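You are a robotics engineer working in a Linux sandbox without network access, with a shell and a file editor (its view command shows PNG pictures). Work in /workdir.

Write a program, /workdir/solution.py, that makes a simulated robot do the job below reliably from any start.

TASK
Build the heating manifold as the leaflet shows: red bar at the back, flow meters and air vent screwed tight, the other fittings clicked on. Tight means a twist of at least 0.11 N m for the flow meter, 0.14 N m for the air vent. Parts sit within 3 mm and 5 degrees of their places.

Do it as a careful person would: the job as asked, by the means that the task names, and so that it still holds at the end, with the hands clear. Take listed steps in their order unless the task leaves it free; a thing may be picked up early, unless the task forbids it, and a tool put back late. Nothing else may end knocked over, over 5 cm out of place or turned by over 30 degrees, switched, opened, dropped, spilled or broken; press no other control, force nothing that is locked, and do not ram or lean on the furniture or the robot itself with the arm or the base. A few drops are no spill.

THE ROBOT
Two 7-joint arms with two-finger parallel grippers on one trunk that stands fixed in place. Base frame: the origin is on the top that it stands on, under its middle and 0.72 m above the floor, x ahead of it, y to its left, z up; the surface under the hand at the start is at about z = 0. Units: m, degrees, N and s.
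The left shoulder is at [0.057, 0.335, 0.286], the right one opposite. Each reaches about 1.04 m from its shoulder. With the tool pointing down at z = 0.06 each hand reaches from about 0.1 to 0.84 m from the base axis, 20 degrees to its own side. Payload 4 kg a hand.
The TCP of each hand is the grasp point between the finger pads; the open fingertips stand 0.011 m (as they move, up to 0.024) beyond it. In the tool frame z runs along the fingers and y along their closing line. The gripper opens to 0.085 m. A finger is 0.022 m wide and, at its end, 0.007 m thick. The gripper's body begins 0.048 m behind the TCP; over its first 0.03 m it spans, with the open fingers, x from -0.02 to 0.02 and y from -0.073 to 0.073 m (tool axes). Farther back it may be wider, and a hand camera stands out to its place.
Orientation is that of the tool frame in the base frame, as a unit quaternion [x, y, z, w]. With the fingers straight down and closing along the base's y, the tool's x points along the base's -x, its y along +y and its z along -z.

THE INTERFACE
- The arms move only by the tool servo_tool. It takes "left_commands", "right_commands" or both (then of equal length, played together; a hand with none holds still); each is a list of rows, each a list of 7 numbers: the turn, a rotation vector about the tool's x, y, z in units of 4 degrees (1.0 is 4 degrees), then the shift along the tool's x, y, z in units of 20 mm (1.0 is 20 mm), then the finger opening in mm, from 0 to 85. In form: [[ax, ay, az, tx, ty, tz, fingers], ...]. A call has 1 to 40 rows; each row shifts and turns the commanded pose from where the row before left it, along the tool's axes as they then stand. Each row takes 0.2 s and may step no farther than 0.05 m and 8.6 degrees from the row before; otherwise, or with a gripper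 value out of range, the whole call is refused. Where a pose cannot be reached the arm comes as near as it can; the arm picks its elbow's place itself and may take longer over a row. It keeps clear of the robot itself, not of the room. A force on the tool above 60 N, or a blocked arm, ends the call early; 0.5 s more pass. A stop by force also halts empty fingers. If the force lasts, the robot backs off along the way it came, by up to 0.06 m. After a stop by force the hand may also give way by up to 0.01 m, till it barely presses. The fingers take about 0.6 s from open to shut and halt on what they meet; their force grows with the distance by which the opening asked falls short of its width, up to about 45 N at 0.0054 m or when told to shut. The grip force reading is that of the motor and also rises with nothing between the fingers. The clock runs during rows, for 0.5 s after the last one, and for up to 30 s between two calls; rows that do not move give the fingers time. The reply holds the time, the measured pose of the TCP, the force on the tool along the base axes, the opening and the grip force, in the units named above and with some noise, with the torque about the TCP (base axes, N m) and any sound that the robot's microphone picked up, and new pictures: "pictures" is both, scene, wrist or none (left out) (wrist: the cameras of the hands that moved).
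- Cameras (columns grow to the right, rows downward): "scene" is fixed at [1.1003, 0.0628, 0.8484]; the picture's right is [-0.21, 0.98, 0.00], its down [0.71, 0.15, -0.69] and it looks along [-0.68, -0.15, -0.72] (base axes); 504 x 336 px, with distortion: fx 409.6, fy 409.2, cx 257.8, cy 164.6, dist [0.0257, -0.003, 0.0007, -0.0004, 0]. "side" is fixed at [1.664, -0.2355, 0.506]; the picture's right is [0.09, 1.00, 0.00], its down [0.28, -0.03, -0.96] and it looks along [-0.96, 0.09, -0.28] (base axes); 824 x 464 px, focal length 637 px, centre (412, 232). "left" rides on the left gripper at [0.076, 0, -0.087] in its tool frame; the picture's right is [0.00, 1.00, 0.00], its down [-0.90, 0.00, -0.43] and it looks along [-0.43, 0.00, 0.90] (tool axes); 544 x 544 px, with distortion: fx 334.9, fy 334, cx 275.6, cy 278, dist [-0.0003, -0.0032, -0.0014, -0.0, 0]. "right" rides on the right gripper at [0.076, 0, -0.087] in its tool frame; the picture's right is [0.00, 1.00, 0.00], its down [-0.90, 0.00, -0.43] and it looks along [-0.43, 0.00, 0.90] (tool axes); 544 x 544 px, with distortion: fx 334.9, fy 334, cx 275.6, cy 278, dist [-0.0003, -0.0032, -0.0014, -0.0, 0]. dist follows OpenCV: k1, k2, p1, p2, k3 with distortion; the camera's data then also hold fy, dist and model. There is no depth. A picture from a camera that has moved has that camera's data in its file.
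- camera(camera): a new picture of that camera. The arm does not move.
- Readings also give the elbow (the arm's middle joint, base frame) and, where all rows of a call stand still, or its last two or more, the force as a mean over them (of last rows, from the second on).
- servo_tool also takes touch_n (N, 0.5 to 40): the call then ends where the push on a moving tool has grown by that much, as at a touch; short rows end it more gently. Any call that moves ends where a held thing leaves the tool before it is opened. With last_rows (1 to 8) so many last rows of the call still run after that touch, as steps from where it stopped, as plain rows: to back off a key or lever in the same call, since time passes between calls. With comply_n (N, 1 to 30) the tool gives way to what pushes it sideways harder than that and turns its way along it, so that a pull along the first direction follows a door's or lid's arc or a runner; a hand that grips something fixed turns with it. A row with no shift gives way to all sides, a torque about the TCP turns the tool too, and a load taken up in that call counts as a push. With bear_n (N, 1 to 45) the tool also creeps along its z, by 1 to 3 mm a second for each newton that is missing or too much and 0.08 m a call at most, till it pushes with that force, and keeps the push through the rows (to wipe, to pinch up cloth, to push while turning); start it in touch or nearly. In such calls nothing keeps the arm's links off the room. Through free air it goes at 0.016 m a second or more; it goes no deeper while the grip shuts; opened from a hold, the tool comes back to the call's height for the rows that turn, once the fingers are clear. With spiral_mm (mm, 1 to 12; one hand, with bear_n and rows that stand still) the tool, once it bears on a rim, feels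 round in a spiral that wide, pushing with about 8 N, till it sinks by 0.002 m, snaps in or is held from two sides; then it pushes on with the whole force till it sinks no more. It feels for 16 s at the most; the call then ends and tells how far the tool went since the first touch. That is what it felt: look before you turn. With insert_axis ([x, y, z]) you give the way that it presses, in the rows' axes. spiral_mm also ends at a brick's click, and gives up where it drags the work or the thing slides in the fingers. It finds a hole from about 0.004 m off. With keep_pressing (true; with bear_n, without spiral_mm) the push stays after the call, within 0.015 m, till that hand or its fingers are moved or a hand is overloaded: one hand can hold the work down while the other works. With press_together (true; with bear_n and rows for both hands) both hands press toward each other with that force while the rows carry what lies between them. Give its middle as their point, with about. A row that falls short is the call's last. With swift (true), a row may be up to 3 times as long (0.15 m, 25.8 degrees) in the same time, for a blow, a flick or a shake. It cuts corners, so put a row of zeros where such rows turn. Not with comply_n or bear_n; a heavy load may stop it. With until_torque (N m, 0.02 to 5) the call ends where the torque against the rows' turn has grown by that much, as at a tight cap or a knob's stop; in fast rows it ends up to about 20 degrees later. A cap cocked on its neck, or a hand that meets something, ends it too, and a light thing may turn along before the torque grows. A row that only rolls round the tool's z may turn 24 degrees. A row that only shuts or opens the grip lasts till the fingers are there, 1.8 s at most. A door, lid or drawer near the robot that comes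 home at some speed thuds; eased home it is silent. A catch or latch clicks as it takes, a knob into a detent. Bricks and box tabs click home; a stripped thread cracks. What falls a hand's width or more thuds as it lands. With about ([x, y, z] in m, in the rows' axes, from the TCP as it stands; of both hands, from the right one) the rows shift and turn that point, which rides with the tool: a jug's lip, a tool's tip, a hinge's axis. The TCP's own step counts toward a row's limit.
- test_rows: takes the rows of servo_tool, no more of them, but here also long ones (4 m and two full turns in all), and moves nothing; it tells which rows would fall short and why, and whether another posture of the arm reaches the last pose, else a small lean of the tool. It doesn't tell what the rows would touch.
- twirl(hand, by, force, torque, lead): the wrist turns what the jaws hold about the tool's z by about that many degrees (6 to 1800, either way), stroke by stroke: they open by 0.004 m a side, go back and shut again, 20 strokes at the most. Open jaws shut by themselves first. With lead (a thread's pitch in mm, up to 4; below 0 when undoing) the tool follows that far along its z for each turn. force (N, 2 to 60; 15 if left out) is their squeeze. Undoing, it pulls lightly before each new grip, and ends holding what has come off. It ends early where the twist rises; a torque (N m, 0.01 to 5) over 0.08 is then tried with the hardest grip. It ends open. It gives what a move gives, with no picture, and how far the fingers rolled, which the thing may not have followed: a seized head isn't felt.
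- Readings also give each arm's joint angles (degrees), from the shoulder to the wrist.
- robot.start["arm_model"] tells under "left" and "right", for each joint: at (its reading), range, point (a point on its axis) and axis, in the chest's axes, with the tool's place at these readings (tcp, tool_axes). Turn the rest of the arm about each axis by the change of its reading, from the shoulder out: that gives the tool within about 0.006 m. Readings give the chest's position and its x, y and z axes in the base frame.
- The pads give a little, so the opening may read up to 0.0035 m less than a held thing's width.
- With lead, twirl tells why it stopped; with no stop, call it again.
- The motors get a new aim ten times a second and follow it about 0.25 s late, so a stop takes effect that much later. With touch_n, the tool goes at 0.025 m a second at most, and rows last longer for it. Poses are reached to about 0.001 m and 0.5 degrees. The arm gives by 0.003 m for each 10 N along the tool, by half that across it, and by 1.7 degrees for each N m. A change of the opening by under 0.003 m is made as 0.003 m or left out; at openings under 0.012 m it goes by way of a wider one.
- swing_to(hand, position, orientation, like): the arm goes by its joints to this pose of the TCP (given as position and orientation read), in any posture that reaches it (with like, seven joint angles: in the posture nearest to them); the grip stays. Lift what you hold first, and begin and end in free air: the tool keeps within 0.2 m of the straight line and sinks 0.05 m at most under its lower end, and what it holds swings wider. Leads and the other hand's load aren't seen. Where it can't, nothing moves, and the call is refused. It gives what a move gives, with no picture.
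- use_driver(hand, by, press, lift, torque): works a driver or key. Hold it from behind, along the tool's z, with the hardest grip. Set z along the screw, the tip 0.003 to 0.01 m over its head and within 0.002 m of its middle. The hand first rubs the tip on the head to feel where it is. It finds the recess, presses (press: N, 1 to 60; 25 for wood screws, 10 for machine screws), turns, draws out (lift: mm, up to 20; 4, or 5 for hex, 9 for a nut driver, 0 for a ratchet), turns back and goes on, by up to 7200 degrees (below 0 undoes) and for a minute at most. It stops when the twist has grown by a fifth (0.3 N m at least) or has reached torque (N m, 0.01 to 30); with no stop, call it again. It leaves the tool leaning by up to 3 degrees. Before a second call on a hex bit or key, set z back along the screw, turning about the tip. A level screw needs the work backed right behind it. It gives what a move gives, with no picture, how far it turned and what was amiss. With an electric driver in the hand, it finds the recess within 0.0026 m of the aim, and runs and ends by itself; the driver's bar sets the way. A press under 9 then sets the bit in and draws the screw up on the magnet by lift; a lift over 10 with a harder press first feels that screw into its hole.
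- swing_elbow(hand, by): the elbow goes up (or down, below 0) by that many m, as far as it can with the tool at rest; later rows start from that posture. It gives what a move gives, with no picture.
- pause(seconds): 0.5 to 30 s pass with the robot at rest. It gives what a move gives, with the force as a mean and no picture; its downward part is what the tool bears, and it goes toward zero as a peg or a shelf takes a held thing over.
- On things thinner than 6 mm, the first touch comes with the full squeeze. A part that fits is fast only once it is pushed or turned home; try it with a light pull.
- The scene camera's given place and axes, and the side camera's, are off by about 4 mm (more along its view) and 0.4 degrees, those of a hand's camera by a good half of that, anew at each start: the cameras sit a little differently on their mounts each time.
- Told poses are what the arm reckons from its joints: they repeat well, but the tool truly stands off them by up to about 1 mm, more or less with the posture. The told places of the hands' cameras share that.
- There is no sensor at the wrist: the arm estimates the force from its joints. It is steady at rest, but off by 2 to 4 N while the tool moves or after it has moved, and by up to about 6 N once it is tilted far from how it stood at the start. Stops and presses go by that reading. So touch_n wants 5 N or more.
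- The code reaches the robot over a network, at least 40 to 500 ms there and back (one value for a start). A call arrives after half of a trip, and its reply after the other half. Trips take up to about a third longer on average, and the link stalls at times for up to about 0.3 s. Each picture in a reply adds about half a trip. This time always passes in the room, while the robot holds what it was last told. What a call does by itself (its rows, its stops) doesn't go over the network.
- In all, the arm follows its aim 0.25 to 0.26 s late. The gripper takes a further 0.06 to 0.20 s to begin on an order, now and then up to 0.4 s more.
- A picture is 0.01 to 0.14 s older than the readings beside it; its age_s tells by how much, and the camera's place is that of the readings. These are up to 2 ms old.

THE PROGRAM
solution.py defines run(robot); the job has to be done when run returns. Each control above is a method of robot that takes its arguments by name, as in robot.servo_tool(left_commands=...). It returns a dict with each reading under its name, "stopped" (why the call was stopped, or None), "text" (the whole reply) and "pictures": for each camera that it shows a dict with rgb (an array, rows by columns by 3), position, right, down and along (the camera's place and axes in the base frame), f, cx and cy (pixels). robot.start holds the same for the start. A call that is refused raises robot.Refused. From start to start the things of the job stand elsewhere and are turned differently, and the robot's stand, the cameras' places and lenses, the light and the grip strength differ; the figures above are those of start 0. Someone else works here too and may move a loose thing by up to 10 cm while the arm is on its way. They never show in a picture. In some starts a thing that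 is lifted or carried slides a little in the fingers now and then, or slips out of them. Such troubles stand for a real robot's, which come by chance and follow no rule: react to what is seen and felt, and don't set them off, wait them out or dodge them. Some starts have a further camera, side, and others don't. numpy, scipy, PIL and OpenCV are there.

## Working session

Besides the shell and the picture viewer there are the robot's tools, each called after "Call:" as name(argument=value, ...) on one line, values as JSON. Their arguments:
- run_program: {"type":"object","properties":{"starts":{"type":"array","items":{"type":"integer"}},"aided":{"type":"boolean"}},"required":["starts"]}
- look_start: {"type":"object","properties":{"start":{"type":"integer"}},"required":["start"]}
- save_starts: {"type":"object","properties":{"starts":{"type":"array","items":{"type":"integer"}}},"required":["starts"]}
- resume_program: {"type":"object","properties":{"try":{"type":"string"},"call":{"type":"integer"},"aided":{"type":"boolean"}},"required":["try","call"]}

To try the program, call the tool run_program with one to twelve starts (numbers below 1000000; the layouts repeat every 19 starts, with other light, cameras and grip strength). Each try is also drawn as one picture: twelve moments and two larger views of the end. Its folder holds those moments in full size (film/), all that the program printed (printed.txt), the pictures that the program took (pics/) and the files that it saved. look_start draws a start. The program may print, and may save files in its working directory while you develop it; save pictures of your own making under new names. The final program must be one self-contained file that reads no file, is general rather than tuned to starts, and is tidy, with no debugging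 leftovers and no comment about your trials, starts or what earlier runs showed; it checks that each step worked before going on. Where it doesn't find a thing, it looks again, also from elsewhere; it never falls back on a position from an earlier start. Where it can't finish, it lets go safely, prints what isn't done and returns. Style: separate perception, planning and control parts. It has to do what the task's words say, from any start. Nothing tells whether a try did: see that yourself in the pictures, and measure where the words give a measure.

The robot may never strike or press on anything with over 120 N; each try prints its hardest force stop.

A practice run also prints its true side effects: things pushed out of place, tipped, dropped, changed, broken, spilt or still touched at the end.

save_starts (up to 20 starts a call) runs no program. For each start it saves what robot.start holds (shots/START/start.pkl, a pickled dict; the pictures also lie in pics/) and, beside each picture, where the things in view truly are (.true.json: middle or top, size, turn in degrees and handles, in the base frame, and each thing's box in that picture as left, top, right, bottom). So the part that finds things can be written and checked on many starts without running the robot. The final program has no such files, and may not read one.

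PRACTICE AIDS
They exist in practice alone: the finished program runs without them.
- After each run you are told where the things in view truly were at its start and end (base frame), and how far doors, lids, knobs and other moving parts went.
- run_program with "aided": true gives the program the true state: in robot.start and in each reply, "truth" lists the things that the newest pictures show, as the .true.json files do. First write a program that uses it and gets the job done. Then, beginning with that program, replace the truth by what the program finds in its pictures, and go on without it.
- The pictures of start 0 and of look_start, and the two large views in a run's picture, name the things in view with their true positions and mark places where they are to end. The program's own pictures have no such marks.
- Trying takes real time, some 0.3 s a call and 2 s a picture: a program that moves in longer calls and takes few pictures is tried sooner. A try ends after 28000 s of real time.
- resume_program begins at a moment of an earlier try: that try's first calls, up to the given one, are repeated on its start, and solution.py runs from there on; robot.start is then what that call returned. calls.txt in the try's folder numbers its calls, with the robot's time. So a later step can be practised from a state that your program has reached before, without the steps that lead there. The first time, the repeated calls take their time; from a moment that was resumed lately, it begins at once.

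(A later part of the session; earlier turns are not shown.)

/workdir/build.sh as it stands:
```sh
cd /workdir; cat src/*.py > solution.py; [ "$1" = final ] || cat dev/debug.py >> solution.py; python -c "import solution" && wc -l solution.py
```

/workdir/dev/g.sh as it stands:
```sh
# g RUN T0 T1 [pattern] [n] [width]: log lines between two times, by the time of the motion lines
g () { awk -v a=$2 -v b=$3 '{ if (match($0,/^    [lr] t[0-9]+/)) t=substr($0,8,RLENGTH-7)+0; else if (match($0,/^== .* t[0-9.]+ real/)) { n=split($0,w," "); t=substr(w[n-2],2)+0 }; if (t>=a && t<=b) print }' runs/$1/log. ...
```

```bash
cd /workdir && cat src/40_control.py
```

```text
# ======================================================================================
# Control: moving one arm, and what it feels, hears and sees
# ======================================================================================

class Arm:
    STIFFNESS = 3.3         # N for each mm that the aim lies beyond the tool
    MAX_ROWS = 40

    def __init__(self, robot, side):
        self.robot, self.side = robot, side
        self.reach = Reach(robot.start, side)
        self.lever = None       # where the TCP lies in the frame of the hand's camera
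        self.mount = None       # the correction of that camera's place, once it is measured
        self.parked = False
        self.snapped = False    # whether a snap was heard since this was last reset
        self._read(robot.start)
        self.opening = min(self.gap, 85.0)

    def _read(self, reply):
        self.reply = reply
        self.pose = pose_of(1000 * np.array(reply[f"{self.side}_position"]),
                            Rotation.from_quat(reply[f"{self.side}_orientation"]).as_matrix())
        self.gap = 1000 * reply[f"{self.side}_finger_gap"]
        self.load = reply[f"{self.side}_contact_force"][2]
        self.roll = self.reach.roll_sign * reply[f"{self.side}_joint angles"][6]
        self.snapped |= any("heard" in line and "snap" in line for line in reply["text"].splitlines())

    def _call(self, control, **arguments):
        """Gives the reason why the call ended early, if it did."""
        try:
            self._read(control(**arguments))
        except self.robot.Refused as refusal:
            raise Mishap(f"the {self.side} arm refused: {refusal}") from refusal
        return self.reply["stopped"]

    def _servo(self, rows, **options):
        return self._call(self.robot.servo_tool, **{f"{self.side}_commands": rows}, **options)

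    def _rows(self, poses, step, angle=8.0):
        rows, last = [], self.pose
        for pose in poses:
            rotation = rotation_between(last, pose)
            count = int(max(distance(last, pose) / step, np.linalg.norm(rotation) / angle)) + 1
            for k in range(count):
                axes = (last @ turn(*rotation * k / count))[:3, :3]
                rows.append([*rotation / count / 4, *(pose - last)[:3, 3] @ axes / count / 20, self.opening])
            last = pose
        return np.array(rows).tolist()

    def _still(self, count):
        return [[0.0] * 6 + [float(self.opening)]] * count

    def holds(self, width):
        return self.opening == 0 and abs(self.gap - width) < 3.5

    def roll_at(self, tool):
        """About where the last joint would stand with the tool there."""
        return wrap(self.roll + self.reach.twist(tool) - self.reach.twist(self.pose))

    def spin(self, start, goal):
        """The turn about the vertical from start to goal that keeps the last joint within its range."""
        swing = wrap(bearing(self.reach.to_wrist(goal)) - bearing(self.reach.to_wrist(start)))
        return swing - (self.roll_at(goal) - self.roll_at(start))

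    def can_visit(self, stops):
        """Asks the robot whether the joints allow a tour of these poses."""
        poses = [self.pose]
        for stop in stops:
            poses += straight_way(poses[-1], stop, self.spin(poses[-1], stop))[4::4] + [stop]
        try:
            reply = self.robot.test_rows(**{f"{self.side}_commands": self._rows(poses[1:], step=200, angle=45)})
        except self.robot.Refused:
            return False
        return "every row is in reach" in reply["text"]

    def follow(self, poses, step=35.0, exactly=True):
        """Moves through these poses in free air."""
        for path in (poses, poses[-1:]):
            rows = self._rows(path, step) + self._still(2)
            for first in range(0, len(rows), self.MAX_ROWS):
                if self._servo(rows[first:first + self.MAX_ROWS]):
                    raise Mishap(f"the {self.side} arm was stopped: {self.reply['stopped']}")
            if not exactly or coincide(self.pose, poses[-1], 5.0, 2.0):
                return
        raise Mishap(f"the {self.side} arm fell short of its aim")

    def lower(self, goal, step=5.0, touch=7.0):
        """Lines up over the goal and goes straight down to it; tells whether it met something."""
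        above = at_height(goal, max(self.pose[2, 3] - 1.5, goal[2, 3]))
        length = distance(self.pose, above) + distance(above, goal)
        rows = self._rows([above, above, goal], max(step, length / 30))
        return bool(self._servo(rows + self._still(1), touch_n=touch))

    def lift(self, height):
        """Lifts what the fingers hold; tells whether it came free."""
        return not self._servo(self._rows([shift(z=height) @ self.pose], step=5), touch_n=15)

    def nudge(self, x=0.0, y=0.0, z=0.0, step=1.0):
        """Shifts the aim slowly, whatever the tool may be pressing on."""
        return self._servo(self._rows([shift(x, y, z) @ self.pose], step) + self._still(2))

    def press(self, force, lowest):
        """Pushes down harder and harder till something snaps in. Gives up at this force, or where
        the tool has sunk to the lowest height or slides off to one side."""
        start = self.pose
        for _ in range(12):
            astray = self.pose[2, 3] < lowest or np.linalg.norm((self.pose - start)[:2, 3]) > 4
            if self.snapped or astray or self.load > force - 1.5:
                break
            if self.nudge(z=-np.clip(force - self.load, 4, 11) / self.STIFFNESS):
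                break
        self.ease()

    def ease(self):
        """Takes nearly all of the push off."""
        for _ in range(3):
            if self.load > 7:
                self.nudge(z=self.load / self.STIFFNESS, step=4.0)

    def feel_in(self, force):
        """Feels round in a spiral for the hole under the held part, and pushes it in."""
        self._servo(self._still(2), bear_n=force, spiral_mm=4, insert_axis=(-self.pose[2, :3]).tolist())
        self.ease()

    def set_fingers(self, opening):
        if opening != self.opening:
            self.opening = float(opening)
            self._servo(self._still(1))

    def twirl(self, by, torque):
        """Screws what is between the fingers in or out; gives how far they rolled and whether it is tight."""
        self._call(self.robot.twirl, hand=self.side, by=by, force=45, torque=torque, lead=THREAD_PITCH * np.sign(by))
        self.opening = min(self.gap, 85.0)
        return self.reply.get("fingers rolled", 0.0), "torque asked for" in self.reply["text"]

    def face_forward(self):
        """Where the first joint stands turned away from the hand, changes to the posture in which it faces it."""
        angles, facing = self.reply[f"{self.side}_joint angles"], -bearing(self.reach.to_wrist(self.pose))
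        if abs(angles[0] - facing) > 100:
            self._call(self.robot.swing_to, hand=self.side, position=self.reply[f"{self.side}_position"],
                       orientation=self.reply[f"{self.side}_orientation"], like=[facing, 15, 0, 76, 0, 90, angles[6]])

    def raise_elbow(self):
        self._call(self.robot.swing_elbow, hand=self.side, by=0.3)

    def look(self):
        """A view from the hand's camera, whose place is reckoned from the TCP so that the two agree."""
        self._servo(self._still(1), pictures="wrist")
        picture = self.reply["pictures"][self.side]
        told = camera_pose(picture)
        if self.lever is None:
            self.lever = apply(inverse(told), self.pose[:3, 3])
        told[:3, 3] = self.pose[:3, 3] - told[:3, :3] @ self.lever
        mount = np.eye(4) if self.mount is None else self.mount
        return View(picture, told, mount, [(hand_shape(round(self.gap)), self.pose)])
```

```bash
cd /workdir && sed -n 1,250p src/50_job.py
```

```text
# ======================================================================================
# The job
# ======================================================================================

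class Job:
    ATTEMPTS = 8            # at one step
    MOVES = 6               # of parts that have fallen or are in the way, in one attempt

    def __init__(self, robot):
        self.robot = robot
        self.arms = [Arm(robot, side) for side in ("left", "right")]
        self.bench = None
        self.plan = None        # for the part that is being worked on
        self.held = False       # whether that part is in the fingers
        self.views = []         # of the board, from the latest times that it was looked over
        self.bad_picks = []     # pairs of arm and pose of the tool that did not get hold of a part

    # ---- getting about -------------------------------------------------------------

    def fly(self, arm, goal):
        """Goes to a pose by way of the free air above everything."""
        start, end = (at_height(pose, max(HIGH, pose[2, 3])) for pose in (arm.pose, goal))
        arm.parked = False
        arm.follow([start])
        arm.face_forward()
        arm.follow([*straight_way(start, end, arm.spin(start, end)), goal])

    def travel(self, arm, goal, exactly=True):
        """Goes to a place above the goal, no higher than the things on the way call for."""
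        points, load = hand_points(arm.gap if self.held else arm.opening), []
        if self.held:
            load = [self.plan.part]
            points = np.r_[points, apply(inverse(self.plan.grasp), self.plan.part.kind.shape.corners)]
        terrain = self.bench.terrain(load, floor=BOARD_TOP + METER.shape.height + 2, margin=16)
        arm.follow(route(arm.pose, goal, arm.spin(arm.pose, goal), points, terrain), exactly=exactly)

    @staticmethod
    def pointing_down(arm, position, roll):
        """The pose at this position with the tool down and the last joint at this angle."""
        pose = shift(*position) @ DOWN
        return shift(*position) @ turn(z=arm.roll_at(pose) - roll) @ DOWN

    def over_board(self, arm, x, y, z):
        """The pose nearest to this place of the board, closing across the bars."""
        poses = [arm.reach.nearest(self.bench.frame @ shift(x, y, z) @ turn(z=yaw) @ DOWN) for yaw in (0, 180)]
        return min(poses, key=lambda pose: abs(arm.roll_at(pose)))

    def doorway(self, arm):
        """Where an arm comes down over the board and goes up from it."""
        def awkwardness(x):
            return abs(np.linalg.norm((apply(self.bench.frame, (x, -90, 0)) - arm.reach.shoulder)[:2]) - 470)
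        return self.over_board(arm, min(range(-350, 300, 25), key=awkwardness), -90, 260)

    def park(self, arm):
        if arm.parked:
            return
        if self.bench:
            self.travel(arm, self.doorway(arm))
        shoulder = arm.reach.shoulder
        position = shoulder[0] + 320, shoulder[1] + 270 * np.sign(shoulder[1]), HIGH
        self.fly(arm, self.pointing_down(arm, position, np.clip(arm.roll, -90, 90)))
        arm.parked = True

    def use(self, arm):
        """Makes this the working arm, with the other out of the way."""
        for other in self.arms:
            if other is not arm:
                self.park(other)
        if arm.parked:
            self.fly(arm, self.doorway(arm))
        if arm.mount is None:
            self.calibrate(arm)

    # ---- looking -------------------------------------------------------------------

    def overviews(self):
        """Views of the whole table: from the fixed cameras, then from the hands."""
        for camera in ("scene", "side"):
            if camera in self.robot.start["pictures"]:
                picture = self.robot.camera(camera=camera)["pictures"][camera]
                yield View(picture, camera_pose(picture))
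        for arm in self.arms:
            for x, y in product((550, 330), (300, 100, -100)):
                pose = self.pointing_down(arm, (x, y * np.sign(arm.reach.shoulder[1]), HIGH), 0)
                self.fly(arm, arm.reach.nearest(pose))
                yield arm.look()
            self.park(arm)

    def find_plate(self):
        for arm in self.arms:
            self.park(arm)
        for view in self.overviews():
            for fit in detect(PLATE, [view], Area(np.eye(4), (0, 1000), (-750, 750)), BOARD_TOP):
                self.bench = Bench(fit.pose)
                return
        raise Mishap("the plate is nowhere to be seen")

    def calibrate(self, arm):
        spot = min((apply(self.bench.frame, (x, -50, 240)) for x in range(-130, 120, 20)),
                   key=lambda spot: arm.reach.strain(shift(*spot) @ DOWN))
        views = []
        for drop, rolls in ((0, (-120, -40, 40, 120)), (100, (120, 40, -40, -120))):
            for roll in rolls:
                self.travel(arm, self.pointing_down(arm, spot - (0, 0, drop), roll))
                views.append(arm.look())
        arm.mount, self.bench.plate.pose = calibrate(PLATE.shape, self.bench.plate.pose, views)
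        if arm.mount is None:
            raise Mishap(f"the {arm.side} camera could not be checked against the plate")

    def views_from(self, places, height):
        """Views from above these places of the board, each by the arm that gets there best."""
        def taker(place):
            pose = self.bench.frame @ shift(*place, height) @ DOWN
            return min(self.arms, key=lambda arm: arm.reach.strain(pose) + 12 * arm.parked)
        views = []
        for arm, place in sorted(zip(map(taker, places), places), key=lambda pair: (pair[0].parked, pair[0].side)):
            self.use(arm)
            self.travel(arm, self.over_board(arm, *place, height), exactly=False)
            arm.set_fingers(85)
            views.append(arm.look())
        self.views = (self.views + views)[-16:]
        return views

    def views_along(self, plan):
        """Two views from above the seat, some way apart along the bars."""
        arm, views = plan.arm, []
        tool = at_height(plan.target @ plan.planned_grasp, 160)
        arm.set_fingers(85)
        for along in (-90, 70):
            self.travel(arm, arm.reach.nearest(shift(*along * plan.host.pose[:3, 0]) @ tool))
            views.append(arm.look())
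        return views

    def survey(self):
        bench, views = self.bench, self.views_from([(x, -75) for x in (-340, -130, 80, 290)], 260)
        for kind in bench.missing():
            bench.note(kind, detect(kind, views, bench.board, BOARD_TOP + kind.raised, bench.bodies()))
        bench.note_holders()

    def search(self):
        """Looks for the missing parts: round where one was last seen, then all over the board and beside it."""
        bench, views = self.bench, []
        x, y, _ = apply(inverse(bench.frame), bench.lost_at[:3, 3])
        near = [(np.clip(x, -400, 320) + along, np.clip(y, -190, 30)) for along in (-70, 0, 70)]
        everywhere = list(product(range(-400, 350, 120), (-170, 0)))
        area = Area(bench.frame, np.add(BOARD_X, (-120, 120)), np.add(BOARD_Y, (-60, 120)))
        for places, least in ((near, 0.58), (everywhere, SURE)):
            if not bench.missing():
                return
            views += self.views_from(places, 230)
            bench.check_loose(views)
            for kind in bench.missing():
                bench.note(kind, bench.credible(kind, detect_astray(kind, views, area, bench.bodies()), least))

    def look_at_part(self, plan, reach):
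        if not self.bench.look_again([plan.part], [plan.arm.look()], reach, plan.part.shows_its_turn):
            raise Mishap(f"the {plan.part.kind.name} is not where it was")

    @staticmethod
    def check_grasp(plan, view):
        """Makes sure that the part is still in the hand and notes how it sits; gives how far it has slid."""
        arm, part, expected = plan.arm, plan.part, plan.held_pose
        if not arm.holds(plan.grip.width):
            raise Mishap(f"the {part.kind.name} is not in the fingers")
        part.pose = locate_held(part.kind.shape, expected, plan.grip, view, arm.pose)
        plan.grasp = inverse(part.pose) @ arm.pose
        return distance(expected, part.pose)

    # ---- choosing what to do -------------------------------------------------------

    def choose(self, part, host, places, final):
        """The easiest plan that brings the part to one of these places and has not failed before, or None."""
        untried = (plan for plan in plans(self.bench, self.arms, part, host, places, final) if not any(
            arm is plan.arm and coincide(tool, part.pose @ plan.grasp, 6, 10) for arm, tool in self.bad_picks))
        return next((plan for plan in islice(untried, 100) if final or self.joints_allow(plan)), None)

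    def joints_allow(self, plan):
        start, up = plan.part.pose @ plan.grasp, shift(z=110)
        if not plan.arm.can_visit([up @ start, start]):
            self.bad_picks.append((plan.arm, start))
            return False
        return plan.arm.can_visit([up @ start, start, up @ start, up @ plan.aim, plan.aim])

    def fitting_plans(self, seat):
        bench, kind = self.bench, seat.kind
        targets = [bench.target(other) for other in bench.open_seats() if other.kind is kind]
        places = [shift(*seat.place) @ turn(z=yaw) for yaw in range(0, 360, kind.period or 45)]
        for part in rank_parts([part for part in bench.loose(kind) if part.stands], targets, self.arms):
            yield self.choose(part, bench.host(seat), places, final=True)

    def places_to_leave(self, part, wanted):
        """Lists of poses in which to leave a part, the most useful first. A bar goes to saddles or a cradle.
        Any other part goes to a bare spot away from the wanted parts: upright, for which the hand takes it
        leaning one way and sets it down leaning the other, or else in an attitude that leads up to that."""
        bench = self.bench
        if part.kind.fastening == "rest":
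            yield bench.berths(part)
            return
        spots = [spot for spot in bare_spots(self.views, bench.board, bench.bodies())
                 if all(distance(shift(*spot), other.pose) > 120 for other in wanted)][:6]
        yield resting_poses(part.kind, spots, (0,))
        if not part.stands:
            yield easiest_to_raise(bench, self.arms, part, resting_poses(part.kind, spots, (90, -90)))
        if tilt(part.pose) > 120:
            yield easiest_to_raise(bench, self.arms, part, resting_poses(part.kind, spots, (180,)))

    def moving_plans(self, parts, wanted):
        plate = self.bench.plate
        for part in parts:
            for poses in self.places_to_leave(part, wanted):
                yield self.choose(part, plate, [inverse(plate.pose) @ pose for pose in poses], final=False)

    def next_plan(self, seat):
        """Stands up what has fallen, or else brings a part to the seat, or else makes room round such a part."""
        bench, wanted = self.bench, self.bench.loose(seat.kind)
        fallen = [part for part in bench.loose(*KINDS) if not part.stands]
        cramped = [part for part in wanted + bench.neighbours(wanted) if part.stands]
        choices = chain(self.moving_plans(fallen, []), self.fitting_plans(seat), self.moving_plans(cramped, wanted))
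        for plan in filter(None, choices):
            return plan
        self.bad_picks.clear()
        bench.doubted = [part.body for part in wanted]
        for part in wanted:
            bench.forget(part)
        raise Mishap(f"the {seat.kind.name} {'cannot be reached' if wanted else 'is nowhere to be seen'}")

    # ---- handling a part -----------------------------------------------------------

    def pick(self, plan):
        arm, part, name = plan.arm, plan.part, plan.part.kind.name
        self.use(arm)
        self.plan = plan
        self.bad_picks.append((arm, part.pose @ plan.grasp))
        arm.set_fingers(plan.opening)
        self.travel(arm, part.pose @ plan.grasp)
        self.look_at_part(plan, reach=12)
        if arm.lower(part.pose @ plan.grasp):
            if distance(arm.pose, part.pose @ plan.grasp) > 6:
                raise Mishap(f"the fingers met something beside the {name}")
            arm.nudge(z=1.5 + max(arm.load, 0) / arm.STIFFNESS)
        else:
            self.look_at_part(plan, reach=4)
            error = (part.pose @ plan.grasp - arm.pose)[:3, 3]
            if np.linalg.norm(error) > 0.8:
                arm.nudge(*error)
        arm.set_fingers(0)
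        if not arm.holds(plan.grip.width):
            self.bench.doubted.append(part.body)
            raise Mishap(f"the fingers missed the {name}")
        plan.origin = part.pose = locate_gripped(part.kind, part.pose, arm.look())
```

```bash
cd /workdir && sed -n 251,480p src/50_job.py
```

```text
        plan.grasp = inverse(part.pose) @ arm.pose
        if not arm.lift(15) and arm.holds(plan.grip.width):
            arm.lower(plan.origin @ plan.grasp)
            raise Mishap(f"the {name} does not come free")
        self.bad_picks.pop()
        self.held = True
        if not arm.holds(plan.grip.width):
            raise Mishap(f"the {name} has slipped out of the fingers")

    def carry(self, plan, show_host=False):
        """Brings the held part to just above its place. To show the host, it first stops short of it."""
        arm = plan.arm
        plan.tries += 1
        self.travel(arm, shift(*-40 * show_host * unit(plan.aim[:3, 0] * (1, 1, 0))) @ plan.aim)
        view = arm.look()
        self.check_grasp(plan, view)
        if show_host:
            self.bench.look_at_host(plan.host, [view])
        self.travel(arm, plan.aim)
        for _ in range(4):
            if arm.lower(shift(z=plan.part.kind.entry + 6) @ plan.aim):
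                raise Mishap(f"the {plan.part.kind.name} met something above its place")
            if self.check_grasp(plan, arm.look()) < 1:
                return

    @staticmethod
    def insert(plan, touch):
        """Lowers the held part till it bears; gives how far it then stands above its place."""
        plan.arm.lower(shift(z=-4) @ plan.aim, step=2, touch=touch)
        return plan.height

    def let_go(self, plan):
        plan.arm.ease()
        if self.held:
            plan.part.pose, self.held = plan.held_pose, False
            plan.arm.set_fingers(plan.grip.width + 12)

    def put_down(self, plan):
        """Leaves the held part loose at its place, where it then has to be found anew."""
        self.carry(plan)
        self.insert(plan, touch=7)
        self.let_go(plan)
        self.back_off()

    def put_back(self, plan):
        """Leaves the held part where it came from or, if the arm cannot get there, where it is."""
        plan.host, plan.place = self.bench.plate, inverse(self.bench.plate.pose) @ plan.origin
        try:
            self.put_down(plan)
        except Mishap:
            plan.arm.lower(at_height(plan.arm.pose, fingertip_reach(0)))
            self.let_go(plan)
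            self.back_off()

    def back_off(self):
        """Lifts the hand clear. A part that was being worked on and is not in the fingers has to be found anew."""
        plan = self.plan
        if self.held:
            plan.part.pose, self.held = plan.held_pose, plan.arm.holds(plan.grip.width)
        if plan and not self.held:
            self.bench.forget(plan.part)
            self.plan = None
        for arm in self.arms:
            if arm.pose[2, 3] < 200:
                arm.ease()
                if not self.held and arm.opening == 0:
                    arm.set_fingers(arm.gap + TIGHT_ROOM)
                arm.follow([shift(z=40) @ arm.pose], step=10)
            if not arm.parked:
                arm.raise_elbow()

    # ---- fastening a part ----------------------------------------------------------

    def lay_in(self, plan):
        if self.insert(plan, touch=9) > 3.5:
            plan.arm.feel_in(15)
        if plan.height > 3.5:
            raise Mishap(f"the {plan.part.kind.name} did not go down into its saddles")

    def press_in_fingers(self, plan):
        plan.arm.press(46, lowest=plan.arm.pose[2, 3] - plan.height - 3)
        if not plan.arm.snapped:
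            self.check_grasp(plan, plan.arm.look())

    def press_on_top(self, plan):
        """For a part that is in its socket but takes more force than the pads can pass on."""
        arm, kind = plan.arm, plan.part.kind
        top = apply(plan.target, (0, 0, kind.shape.height + plan.height))
        tool = pose_of(top, (plan.target @ plan.planned_grasp)[:3, :3]) @ shift(z=-fingertip_reach(0))
        self.let_go(plan)
        arm.follow([at_height(arm.pose, tool[2, 3] + 10), shift(z=10) @ tool])
        arm.set_fingers(0)
        arm.lower(shift(z=-12) @ tool, step=2)
        arm.press(54, lowest=arm.pose[2, 3] - kind.entry)

    def click_on(self, plan):
        arm, kind = plan.arm, plan.part.kind
        in_socket = min(kind.travel + 3, kind.entry - 3)
        arm.snapped = False
        if self.insert(plan, touch=7) < kind.travel + 4:
            self.press_in_fingers(plan)
        if not arm.snapped and plan.height > in_socket:
            arm.feel_in(20)
            self.press_in_fingers(plan)
        if not arm.snapped and plan.height <= in_socket:
            self.press_on_top(plan)
        if not arm.snapped:
            raise Mishap(f"the {kind.name} did not click")

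    def square_up(self, plan):
        """Where the tool leans on a part that stands in its socket, opens it and sets it along the part."""
        arm = plan.arm
        if tilt(arm.pose @ DOWN) > 2.5:
            yaw = bearing((inverse(plan.target) @ arm.pose)[:, 1]) - 90
            upright = shift(z=plan.height) @ plan.target @ grasp_of(plan.grip, yaw)
            self.let_go(plan)
            arm.follow([upright], step=5)

    def screw_in(self, plan):
        arm, kind = plan.arm, plan.part.kind
        if self.insert(plan, touch=6) > kind.travel + 3:
            arm.feel_in(10)
        if plan.height > kind.travel + 3:
            raise Mishap(f"the {kind.name} did not enter its socket")
        self.square_up(plan)
        plan.part.pose, self.held = plan.target, False
        full, turned, tight = 360 * kind.travel / THREAD_PITCH, 0.0, False
        for _ in range(4):
            if not tight:
                rolled, tight = arm.twirl(1500, kind.torque)
                turned += abs(rolled)
        if not tight:
            raise Mishap(f"the {kind.name} did not come tight")
        if turned < 0.65 * full:
            arm.twirl(-turned - 90, 2 * kind.torque)
            raise Mishap(f"the {kind.name} jammed on its thread")

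    def sits_in_place(self, plan, views):
        part, rests = plan.part, plan.part.kind.fastening == "rest"
        self.bench.look_at_host(plan.host, views)
        part.pose = plan.target
        if not (self.bench.look_again([part], views, reach=4, may_turn=rests)
                and coincide(part.pose, plan.target, 2.8, 2.0)):
            return False
        part.pose = part.pose if rests else plan.target
        return True

    def inspect(self, plan):
        arm, part, fastening = plan.arm, plan.part, plan.part.kind.fastening
        part.pose = plan.target
        self.travel(arm, shift(z=30) @ plan.target @ plan.planned_grasp)
        arm.set_fingers(plan.grip.width + 12)
        if fastening == "screw":
            arm.raise_elbow()
        seen = fastening != "rest" and self.sits_in_place(plan, [arm.look()])
        if not (seen or self.sits_in_place(plan, self.views_along(plan))):
            raise Mishap(f"the {part.kind.name} does not sit in its place")

    # ---- the steps of the leaflet --------------------------------------------------

    def fetch(self, seat):
        """Picks up a part for the seat, after moving whatever has to be moved first."""
        for _ in range(self.MOVES):
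            self.search()
            plan = self.next_plan(seat)
            if plan.part.kind.fastening == "rest":
                self.use(plan.arm)
                self.bench.look_at_host(plan.host, self.views_along(plan))
            self.pick(plan)
            if plan.final:
                return
            self.put_down(plan)
        raise Mishap(f"the {seat.kind.name} is still not ready to be fitted")

    def fit(self, seat):
        fastening = seat.kind.fastening
        if self.held and (not self.plan.final or self.plan.tries >= 2):
            self.put_back(self.plan)
        if not self.held:
            self.fetch(seat)
        plan = self.plan
        self.carry(plan, show_host=fastening != "rest")
        {"rest": self.lay_in, "click": self.click_on, "screw": self.screw_in}[fastening](plan)
        self.let_go(plan)
        self.inspect(plan)
        plan.part.seat, self.plan = seat, None

    def persist(self, step, *arguments):
        """Takes a step, and again after backing off where it goes wrong."""
        for attempt in range(self.ATTEMPTS):
            try:
                if attempt:
                    self.back_off()
                return step(*arguments)
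            except Mishap as mishap:
                print(f"Trouble: {mishap}.")
        raise Mishap(f"{self.ATTEMPTS} attempts at one step have failed")

    def build(self):
        self.persist(self.find_plate)
        self.persist(self.survey)
        for seat in SEATS:
            self.persist(self.fit, seat)

    def withdraw(self):
        """Leaves nothing in the fingers, and the hands clear."""
        if self.held:
            self.put_back(self.plan)
        for arm in self.arms:
            self.park(arm)


def run(robot):
    job = Job(robot)
    try:
        job.build()
    except Mishap as mishap:
        print(f"Stopped: {mishap}.")
        for seat in job.bench.open_seats() if job.bench else SEATS:
            print(f"Not fitted: the {seat}.")
    try:
        job.persist(job.withdraw)
    except Mishap:
        print("The hands could not be taken clear.")
```

```bash
cd /workdir && cp -r src src_029 && cat dev/debug.py && cat dev/g.sh && awk 'length > 120 {print FILENAME": "FNR": "length}' src/*.py; python -m pyflakes --version
```

```text
# ---------------- dev instrumentation ----------------
import time as _time, traceback as _tb, pickle as _pickle
np.set_printoptions(precision=1, suppress=True, linewidth=200)
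_J = [None]; _looks = []
_print0 = print
def print(*a):
    with open('log.txt', 'a') as f: _print0(*a, file=f)
def _F():
    j = _J[0]
    return np.eye(4) if j is None or j.bench is None else j.bench.frame
def _b(p): return inverse(_F()) @ p
def _f(p):
    q = _b(p); s = 1 if q[2, 2] > 0 else -1
    return f"({q[0,3]:.1f},{q[1,3]:.1f},{q[2,3]:.1f}|{wrap(bearing(q[:,1])-90):.1f}|{np.degrees(np.arcsin(q[0,2]))*s:.1f},{np.degrees(np.arcsin(q[1,2]))*s:.1f})"
def _now():
    j = _J[0]
    return max(a.reply['time'] for a in j.arms) if j else 0
_KINDS = {s.kind.name: s.kind for s in SEATS}; _KINDS['plate'] = PLATE
def _truth(kind, pose):
    j = _J[0]; rep = max((a.reply for a in j.arms), key=lambda r: r['time'])
    t = rep.get('truth')
    if not t: return ''
    t = [x for x in t if x['name'] == kind.name]
    if not t: return ''
    c = apply(pose, (-32.2, 0, 20) if 'bar' in kind.name and kind is not CLAMP else (0, 0, kind.shape.height / 2))
    x = min(t, key=lambda x: np.linalg.norm(1000 * np.array(x['centre']) - c))
    return f" err{(c - 1000*np.array(x['centre'])) @ _F()[:3,:3]} tilt {tilt(pose):.0f}/{x['tilt']}"
_servo0 = Arm._servo
def _extra(rep):
    return ' | '.join(x for x in rep['text'].split('\n') if x and not x.startswith(('left_', 'right_', 'time', 'chest', 'left joints', 'right joints', 'pictures'))).replace("the commanded pose now lies on the row's line, as far along as the tool got", '').replace('the force on the tool changed by as much as was asked', 'TOUCH')
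def _show(a, tag):
    if 'pictures' in tag: _looks.append(dict(t=a.reply['time'], side=a.side, pose=a.pose, gap=a.gap, truth=a.reply.get('truth')))
    l = a.reply; R = _F()[:3, :3]
    print(f"    {a.side[0]} t{l['time']:.0f} {tag} {_f(a.pose)} F{np.array(l[a.side+'_contact_force'])@R} g{a.gap:.1f} q{np.round(l[a.side+'_joint angles']).astype(int)} {_extra(l)}")
def _servo(self, rows, **kw):
    r = _servo0(self, rows, **kw); _show(self, f"{len(rows)}r " + ','.join(kw)); return r
Arm._servo = _servo
_tw0 = Arm.twirl
def _tw(self, *a, **k):
    r = _tw0(self, *a, **k); _show(self, f'twirl {r}'); return r
Arm.twirl = _tw
_cv0 = Arm.can_visit
def _cv(self, stops):
    r = _cv0(self, stops)
    if not r: print('  CANNOT', self.side, len(stops), _f(stops[-1]))
    return r
Arm.can_visit = _cv
_align0 = align
_lastfit = [None]; _fits = []
def align(*a, **k):
    f = _align0(*a, **k); _lastfit[0] = f; _fits.append(f); del _fits[:-5]; return f
_la0 = Bench.look_again
def _la(self, parts, views, *a, **k):
    p0 = parts[0].pose; r = _la0(self, parts, views, *a, **k); f = _lastfit[0]
    print(f"  LOC {parts[0].kind.name}+{len(parts)-1} {_f(f.pose)} d{(_b(f.pose)-_b(p0))[:3,3]} s{f.support:.2f}{_truth(parts[0].kind, f.pose)}"); return r
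Bench.look_again = _la
_lh0 = locate_held
def locate_held(shape, pose, grip, view, tool):
    del _fits[:]; kind = next(k for k in _KINDS.values() if k.shape is shape)
    p = _lh0(shape, pose, grip, view, tool); slid = distance(p, pose) > 1
    print(f"  HELD {kind.name} {'SLID' if slid else ''} {_f(p)} d{(p-pose)[:3,3]@tool[:3,:3]} rot{rotation_between(pose,p)@(pose[:3,:3].T@tool[:3,:3])}{_truth(kind, p)} s", *[f"{f.support:.2f}" for f in _fits]); return p
_lg0 = locate_gripped
def locate_gripped(kind, pose, view):
    p = _lg0(kind, pose, view); print(f"  GRIP {kind.name} {_f(p)} d{(_b(p)-_b(pose))[:3,3]} s{_lastfit[0].support:.2f}{_truth(kind, p)}"); return p
_det0 = detect
def detect(kind, *a, **k):
    t = _time.process_time(); r = _det0(kind, *a, **k); print(f"  DET {kind.name} {_time.process_time()-t:.1f}s", *[_f(p.pose) + f"{p.support:.2f}" for p in r]); return r
_da0 = detect_astray
def detect_astray(kind, *a, **k):
    t = _time.process_time(); r = _da0(kind, *a, **k); print(f"  ASTRAY {kind.name} {_time.process_time()-t:.1f}s", *[_f(p.pose) + f"{p.support:.2f}/{p.evidence:.0f} t{tilt(p.pose):.0f}{_truth(kind, p.pose)}" for p in sorted(r,key=merit)[::-1][:3]]); return r
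_nt0 = Bench.note
def _nt(self, kind, fits):
    n = len(self.parts); _nt0(self, kind, fits)
    if self.holders:
        for p in self.parts[n:]: print(f"  NOTE {kind.name} {_f(p.pose)} t{tilt(p.pose):.0f}{_truth(kind, p.pose)}")
Bench.note = _nt
_bs0 = bare_spots
def bare_spots(*a):
    r = _bs0(*a); print('  BARE', *[apply(inverse(_F()), p)[:2].round() for p in r[:8]], len(r)); return r
_cal0 = calibrate
def calibrate(*a, **k):
    r = _cal0(*a, **k); m = _lastfit[0].mount; print('  CAL', np.round(m[:3, 3], 2).tolist(), np.round(rotation_between(np.eye(4), m), 2).tolist(), _f(r[1]), f"s{_lastfit[0].support:.2f}"); return r
_fit0 = Job.fit
def _fit(self, seat):
    print(f"== {seat} t{_now():.1f} real {_time.time()-_T0:.0f}")
    b = self.bench
    if not self.held: _pickle.dump(dict(frame=b.frame.tolist(), lost=b.lost_at.tolist(), holders=[([s.corners.tolist() for s in sh.solids], p.tolist()) for sh, p in b.holders], parts=[(p.kind.name, p.pose.tolist(), SEATS.index(p.seat) if p.seat else None) for p in b.parts],
        arms=[(None if a.mount is None else a.mount.tolist(), a.parked, a.opening, None if a.lever is None else a.lever.tolist()) for a in self.arms]), open(f'state_{_now():.1f}.pkl', 'wb'))
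    return _fit0(self, seat)
Job.fit = _fit
_ch0 = Job.choose
def _ch(self, *a, **k):
    t = _time.process_time(); p = _ch0(self, *a, **k)
    if p is None: print(f"  NOPLAN {a[0].kind.name} {_f(a[0].pose)} t{tilt(a[0].pose):.0f} {len(a[2])} places {k} {_time.process_time()-t:.1f}s"); return p
    print(f"  PLAN {'fit' if p.final else 'move'} {p.part.kind.name} t{tilt(p.part.pose):.0f}>{tilt(p.target):.0f} w{p.grip.width}/{p.opening} {p.arm.side} part{_f(p.part.pose)} tool{_f(p.part.pose @ p.grasp)} aim{_f(p.aim)} cost {p.cost:.0f} {_time.process_time()-t:.1f}s"); return p
Job.choose = _ch
_mi0 = Mishap.__init__
def _mi(self, *a):
    print('!! MISHAP', *a, f't{_now():.0f}'); _mi0(self, *a)
Mishap.__init__ = _mi
_ji0 = Job.__init__
def _ji(self, robot):
    _ji0(self, robot); _J[0] = self
Job.__init__ = _ji
_run0 = run
_T0 = _time.time()
_STATE = None
def _assemble(self):
    for seat in self.bench.open_seats(): self.persist(self.fit, seat)
def _restore(self):
    b = self.bench = Bench(np.array(_STATE['frame']))
    b.parts = [Part(_KINDS[n], np.array(p), None if i is None else SEATS[i]) for n, p, i in _STATE['parts']]; b.plate = b.parts[0]
    b.holders = [(Shape(*[Solid('grey', c) for c in cs]), np.array(p)) for cs, p in _STATE.get('holders', [])]
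    b.lost_at = np.array(_STATE.get('lost', _STATE['frame']))
    for a, (m, parked, opening, lever) in zip(self.arms, _STATE['arms']):
        a.mount = None if m is None else np.array(m); a.parked = parked; a.opening = opening; a.lever = None if lever is None else np.array(lever)
def _build(self):
    if _STATE: _restore(self)
    else: self.persist(self.find_plate); self.persist(self.survey)
    _assemble(self)
Job.build = _build
def run(robot):
    try: _run0(robot)
    except Exception: print(_tb.format_exc())
    j = _J[0]
    _pickle.dump(dict(looks=_looks, frame=_F(), arms={a.side: (a.lever, a.mount) for a in j.arms}), open('looks.pkl', 'wb'))
    _print0(f"END t{_now():.0f} real {_time.time()-_T0:.0f} cpu {_time.process_time():.0f} open {len(j.bench.open_seats())}")
# g RUN T0 T1 [pattern] [n] [width]: log lines between two times, by the time of the motion lines
g () { awk -v a=$2 -v b=$3 '{ if (match($0,/^    [lr] t[0-9]+/)) t=substr($0,8,RLENGTH-7)+0; else if (match($0,/^== .* t[0-9.]+ real/)) { n=split($0,w," "); t=substr(w[n-2],2)+0 }; if (t>=a && t<=b) print }' runs/$1/log.txt | sed 's/q\[[^]]*\]//; s/the commanded pose is now the measured one//; s/|-\?0.0,-\?0.0)/)/g' | grep -E "${4:-ASTRAY|NOTE|PLAN|CANNOT|MISHAP|DROP}" | head -${5:-20} | cut -c1-${6:-200}; }
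python3.13: No module named pyflakes
```

```bash
cd /workdir && sh build.sh
```

```text
1820 solution.py
```

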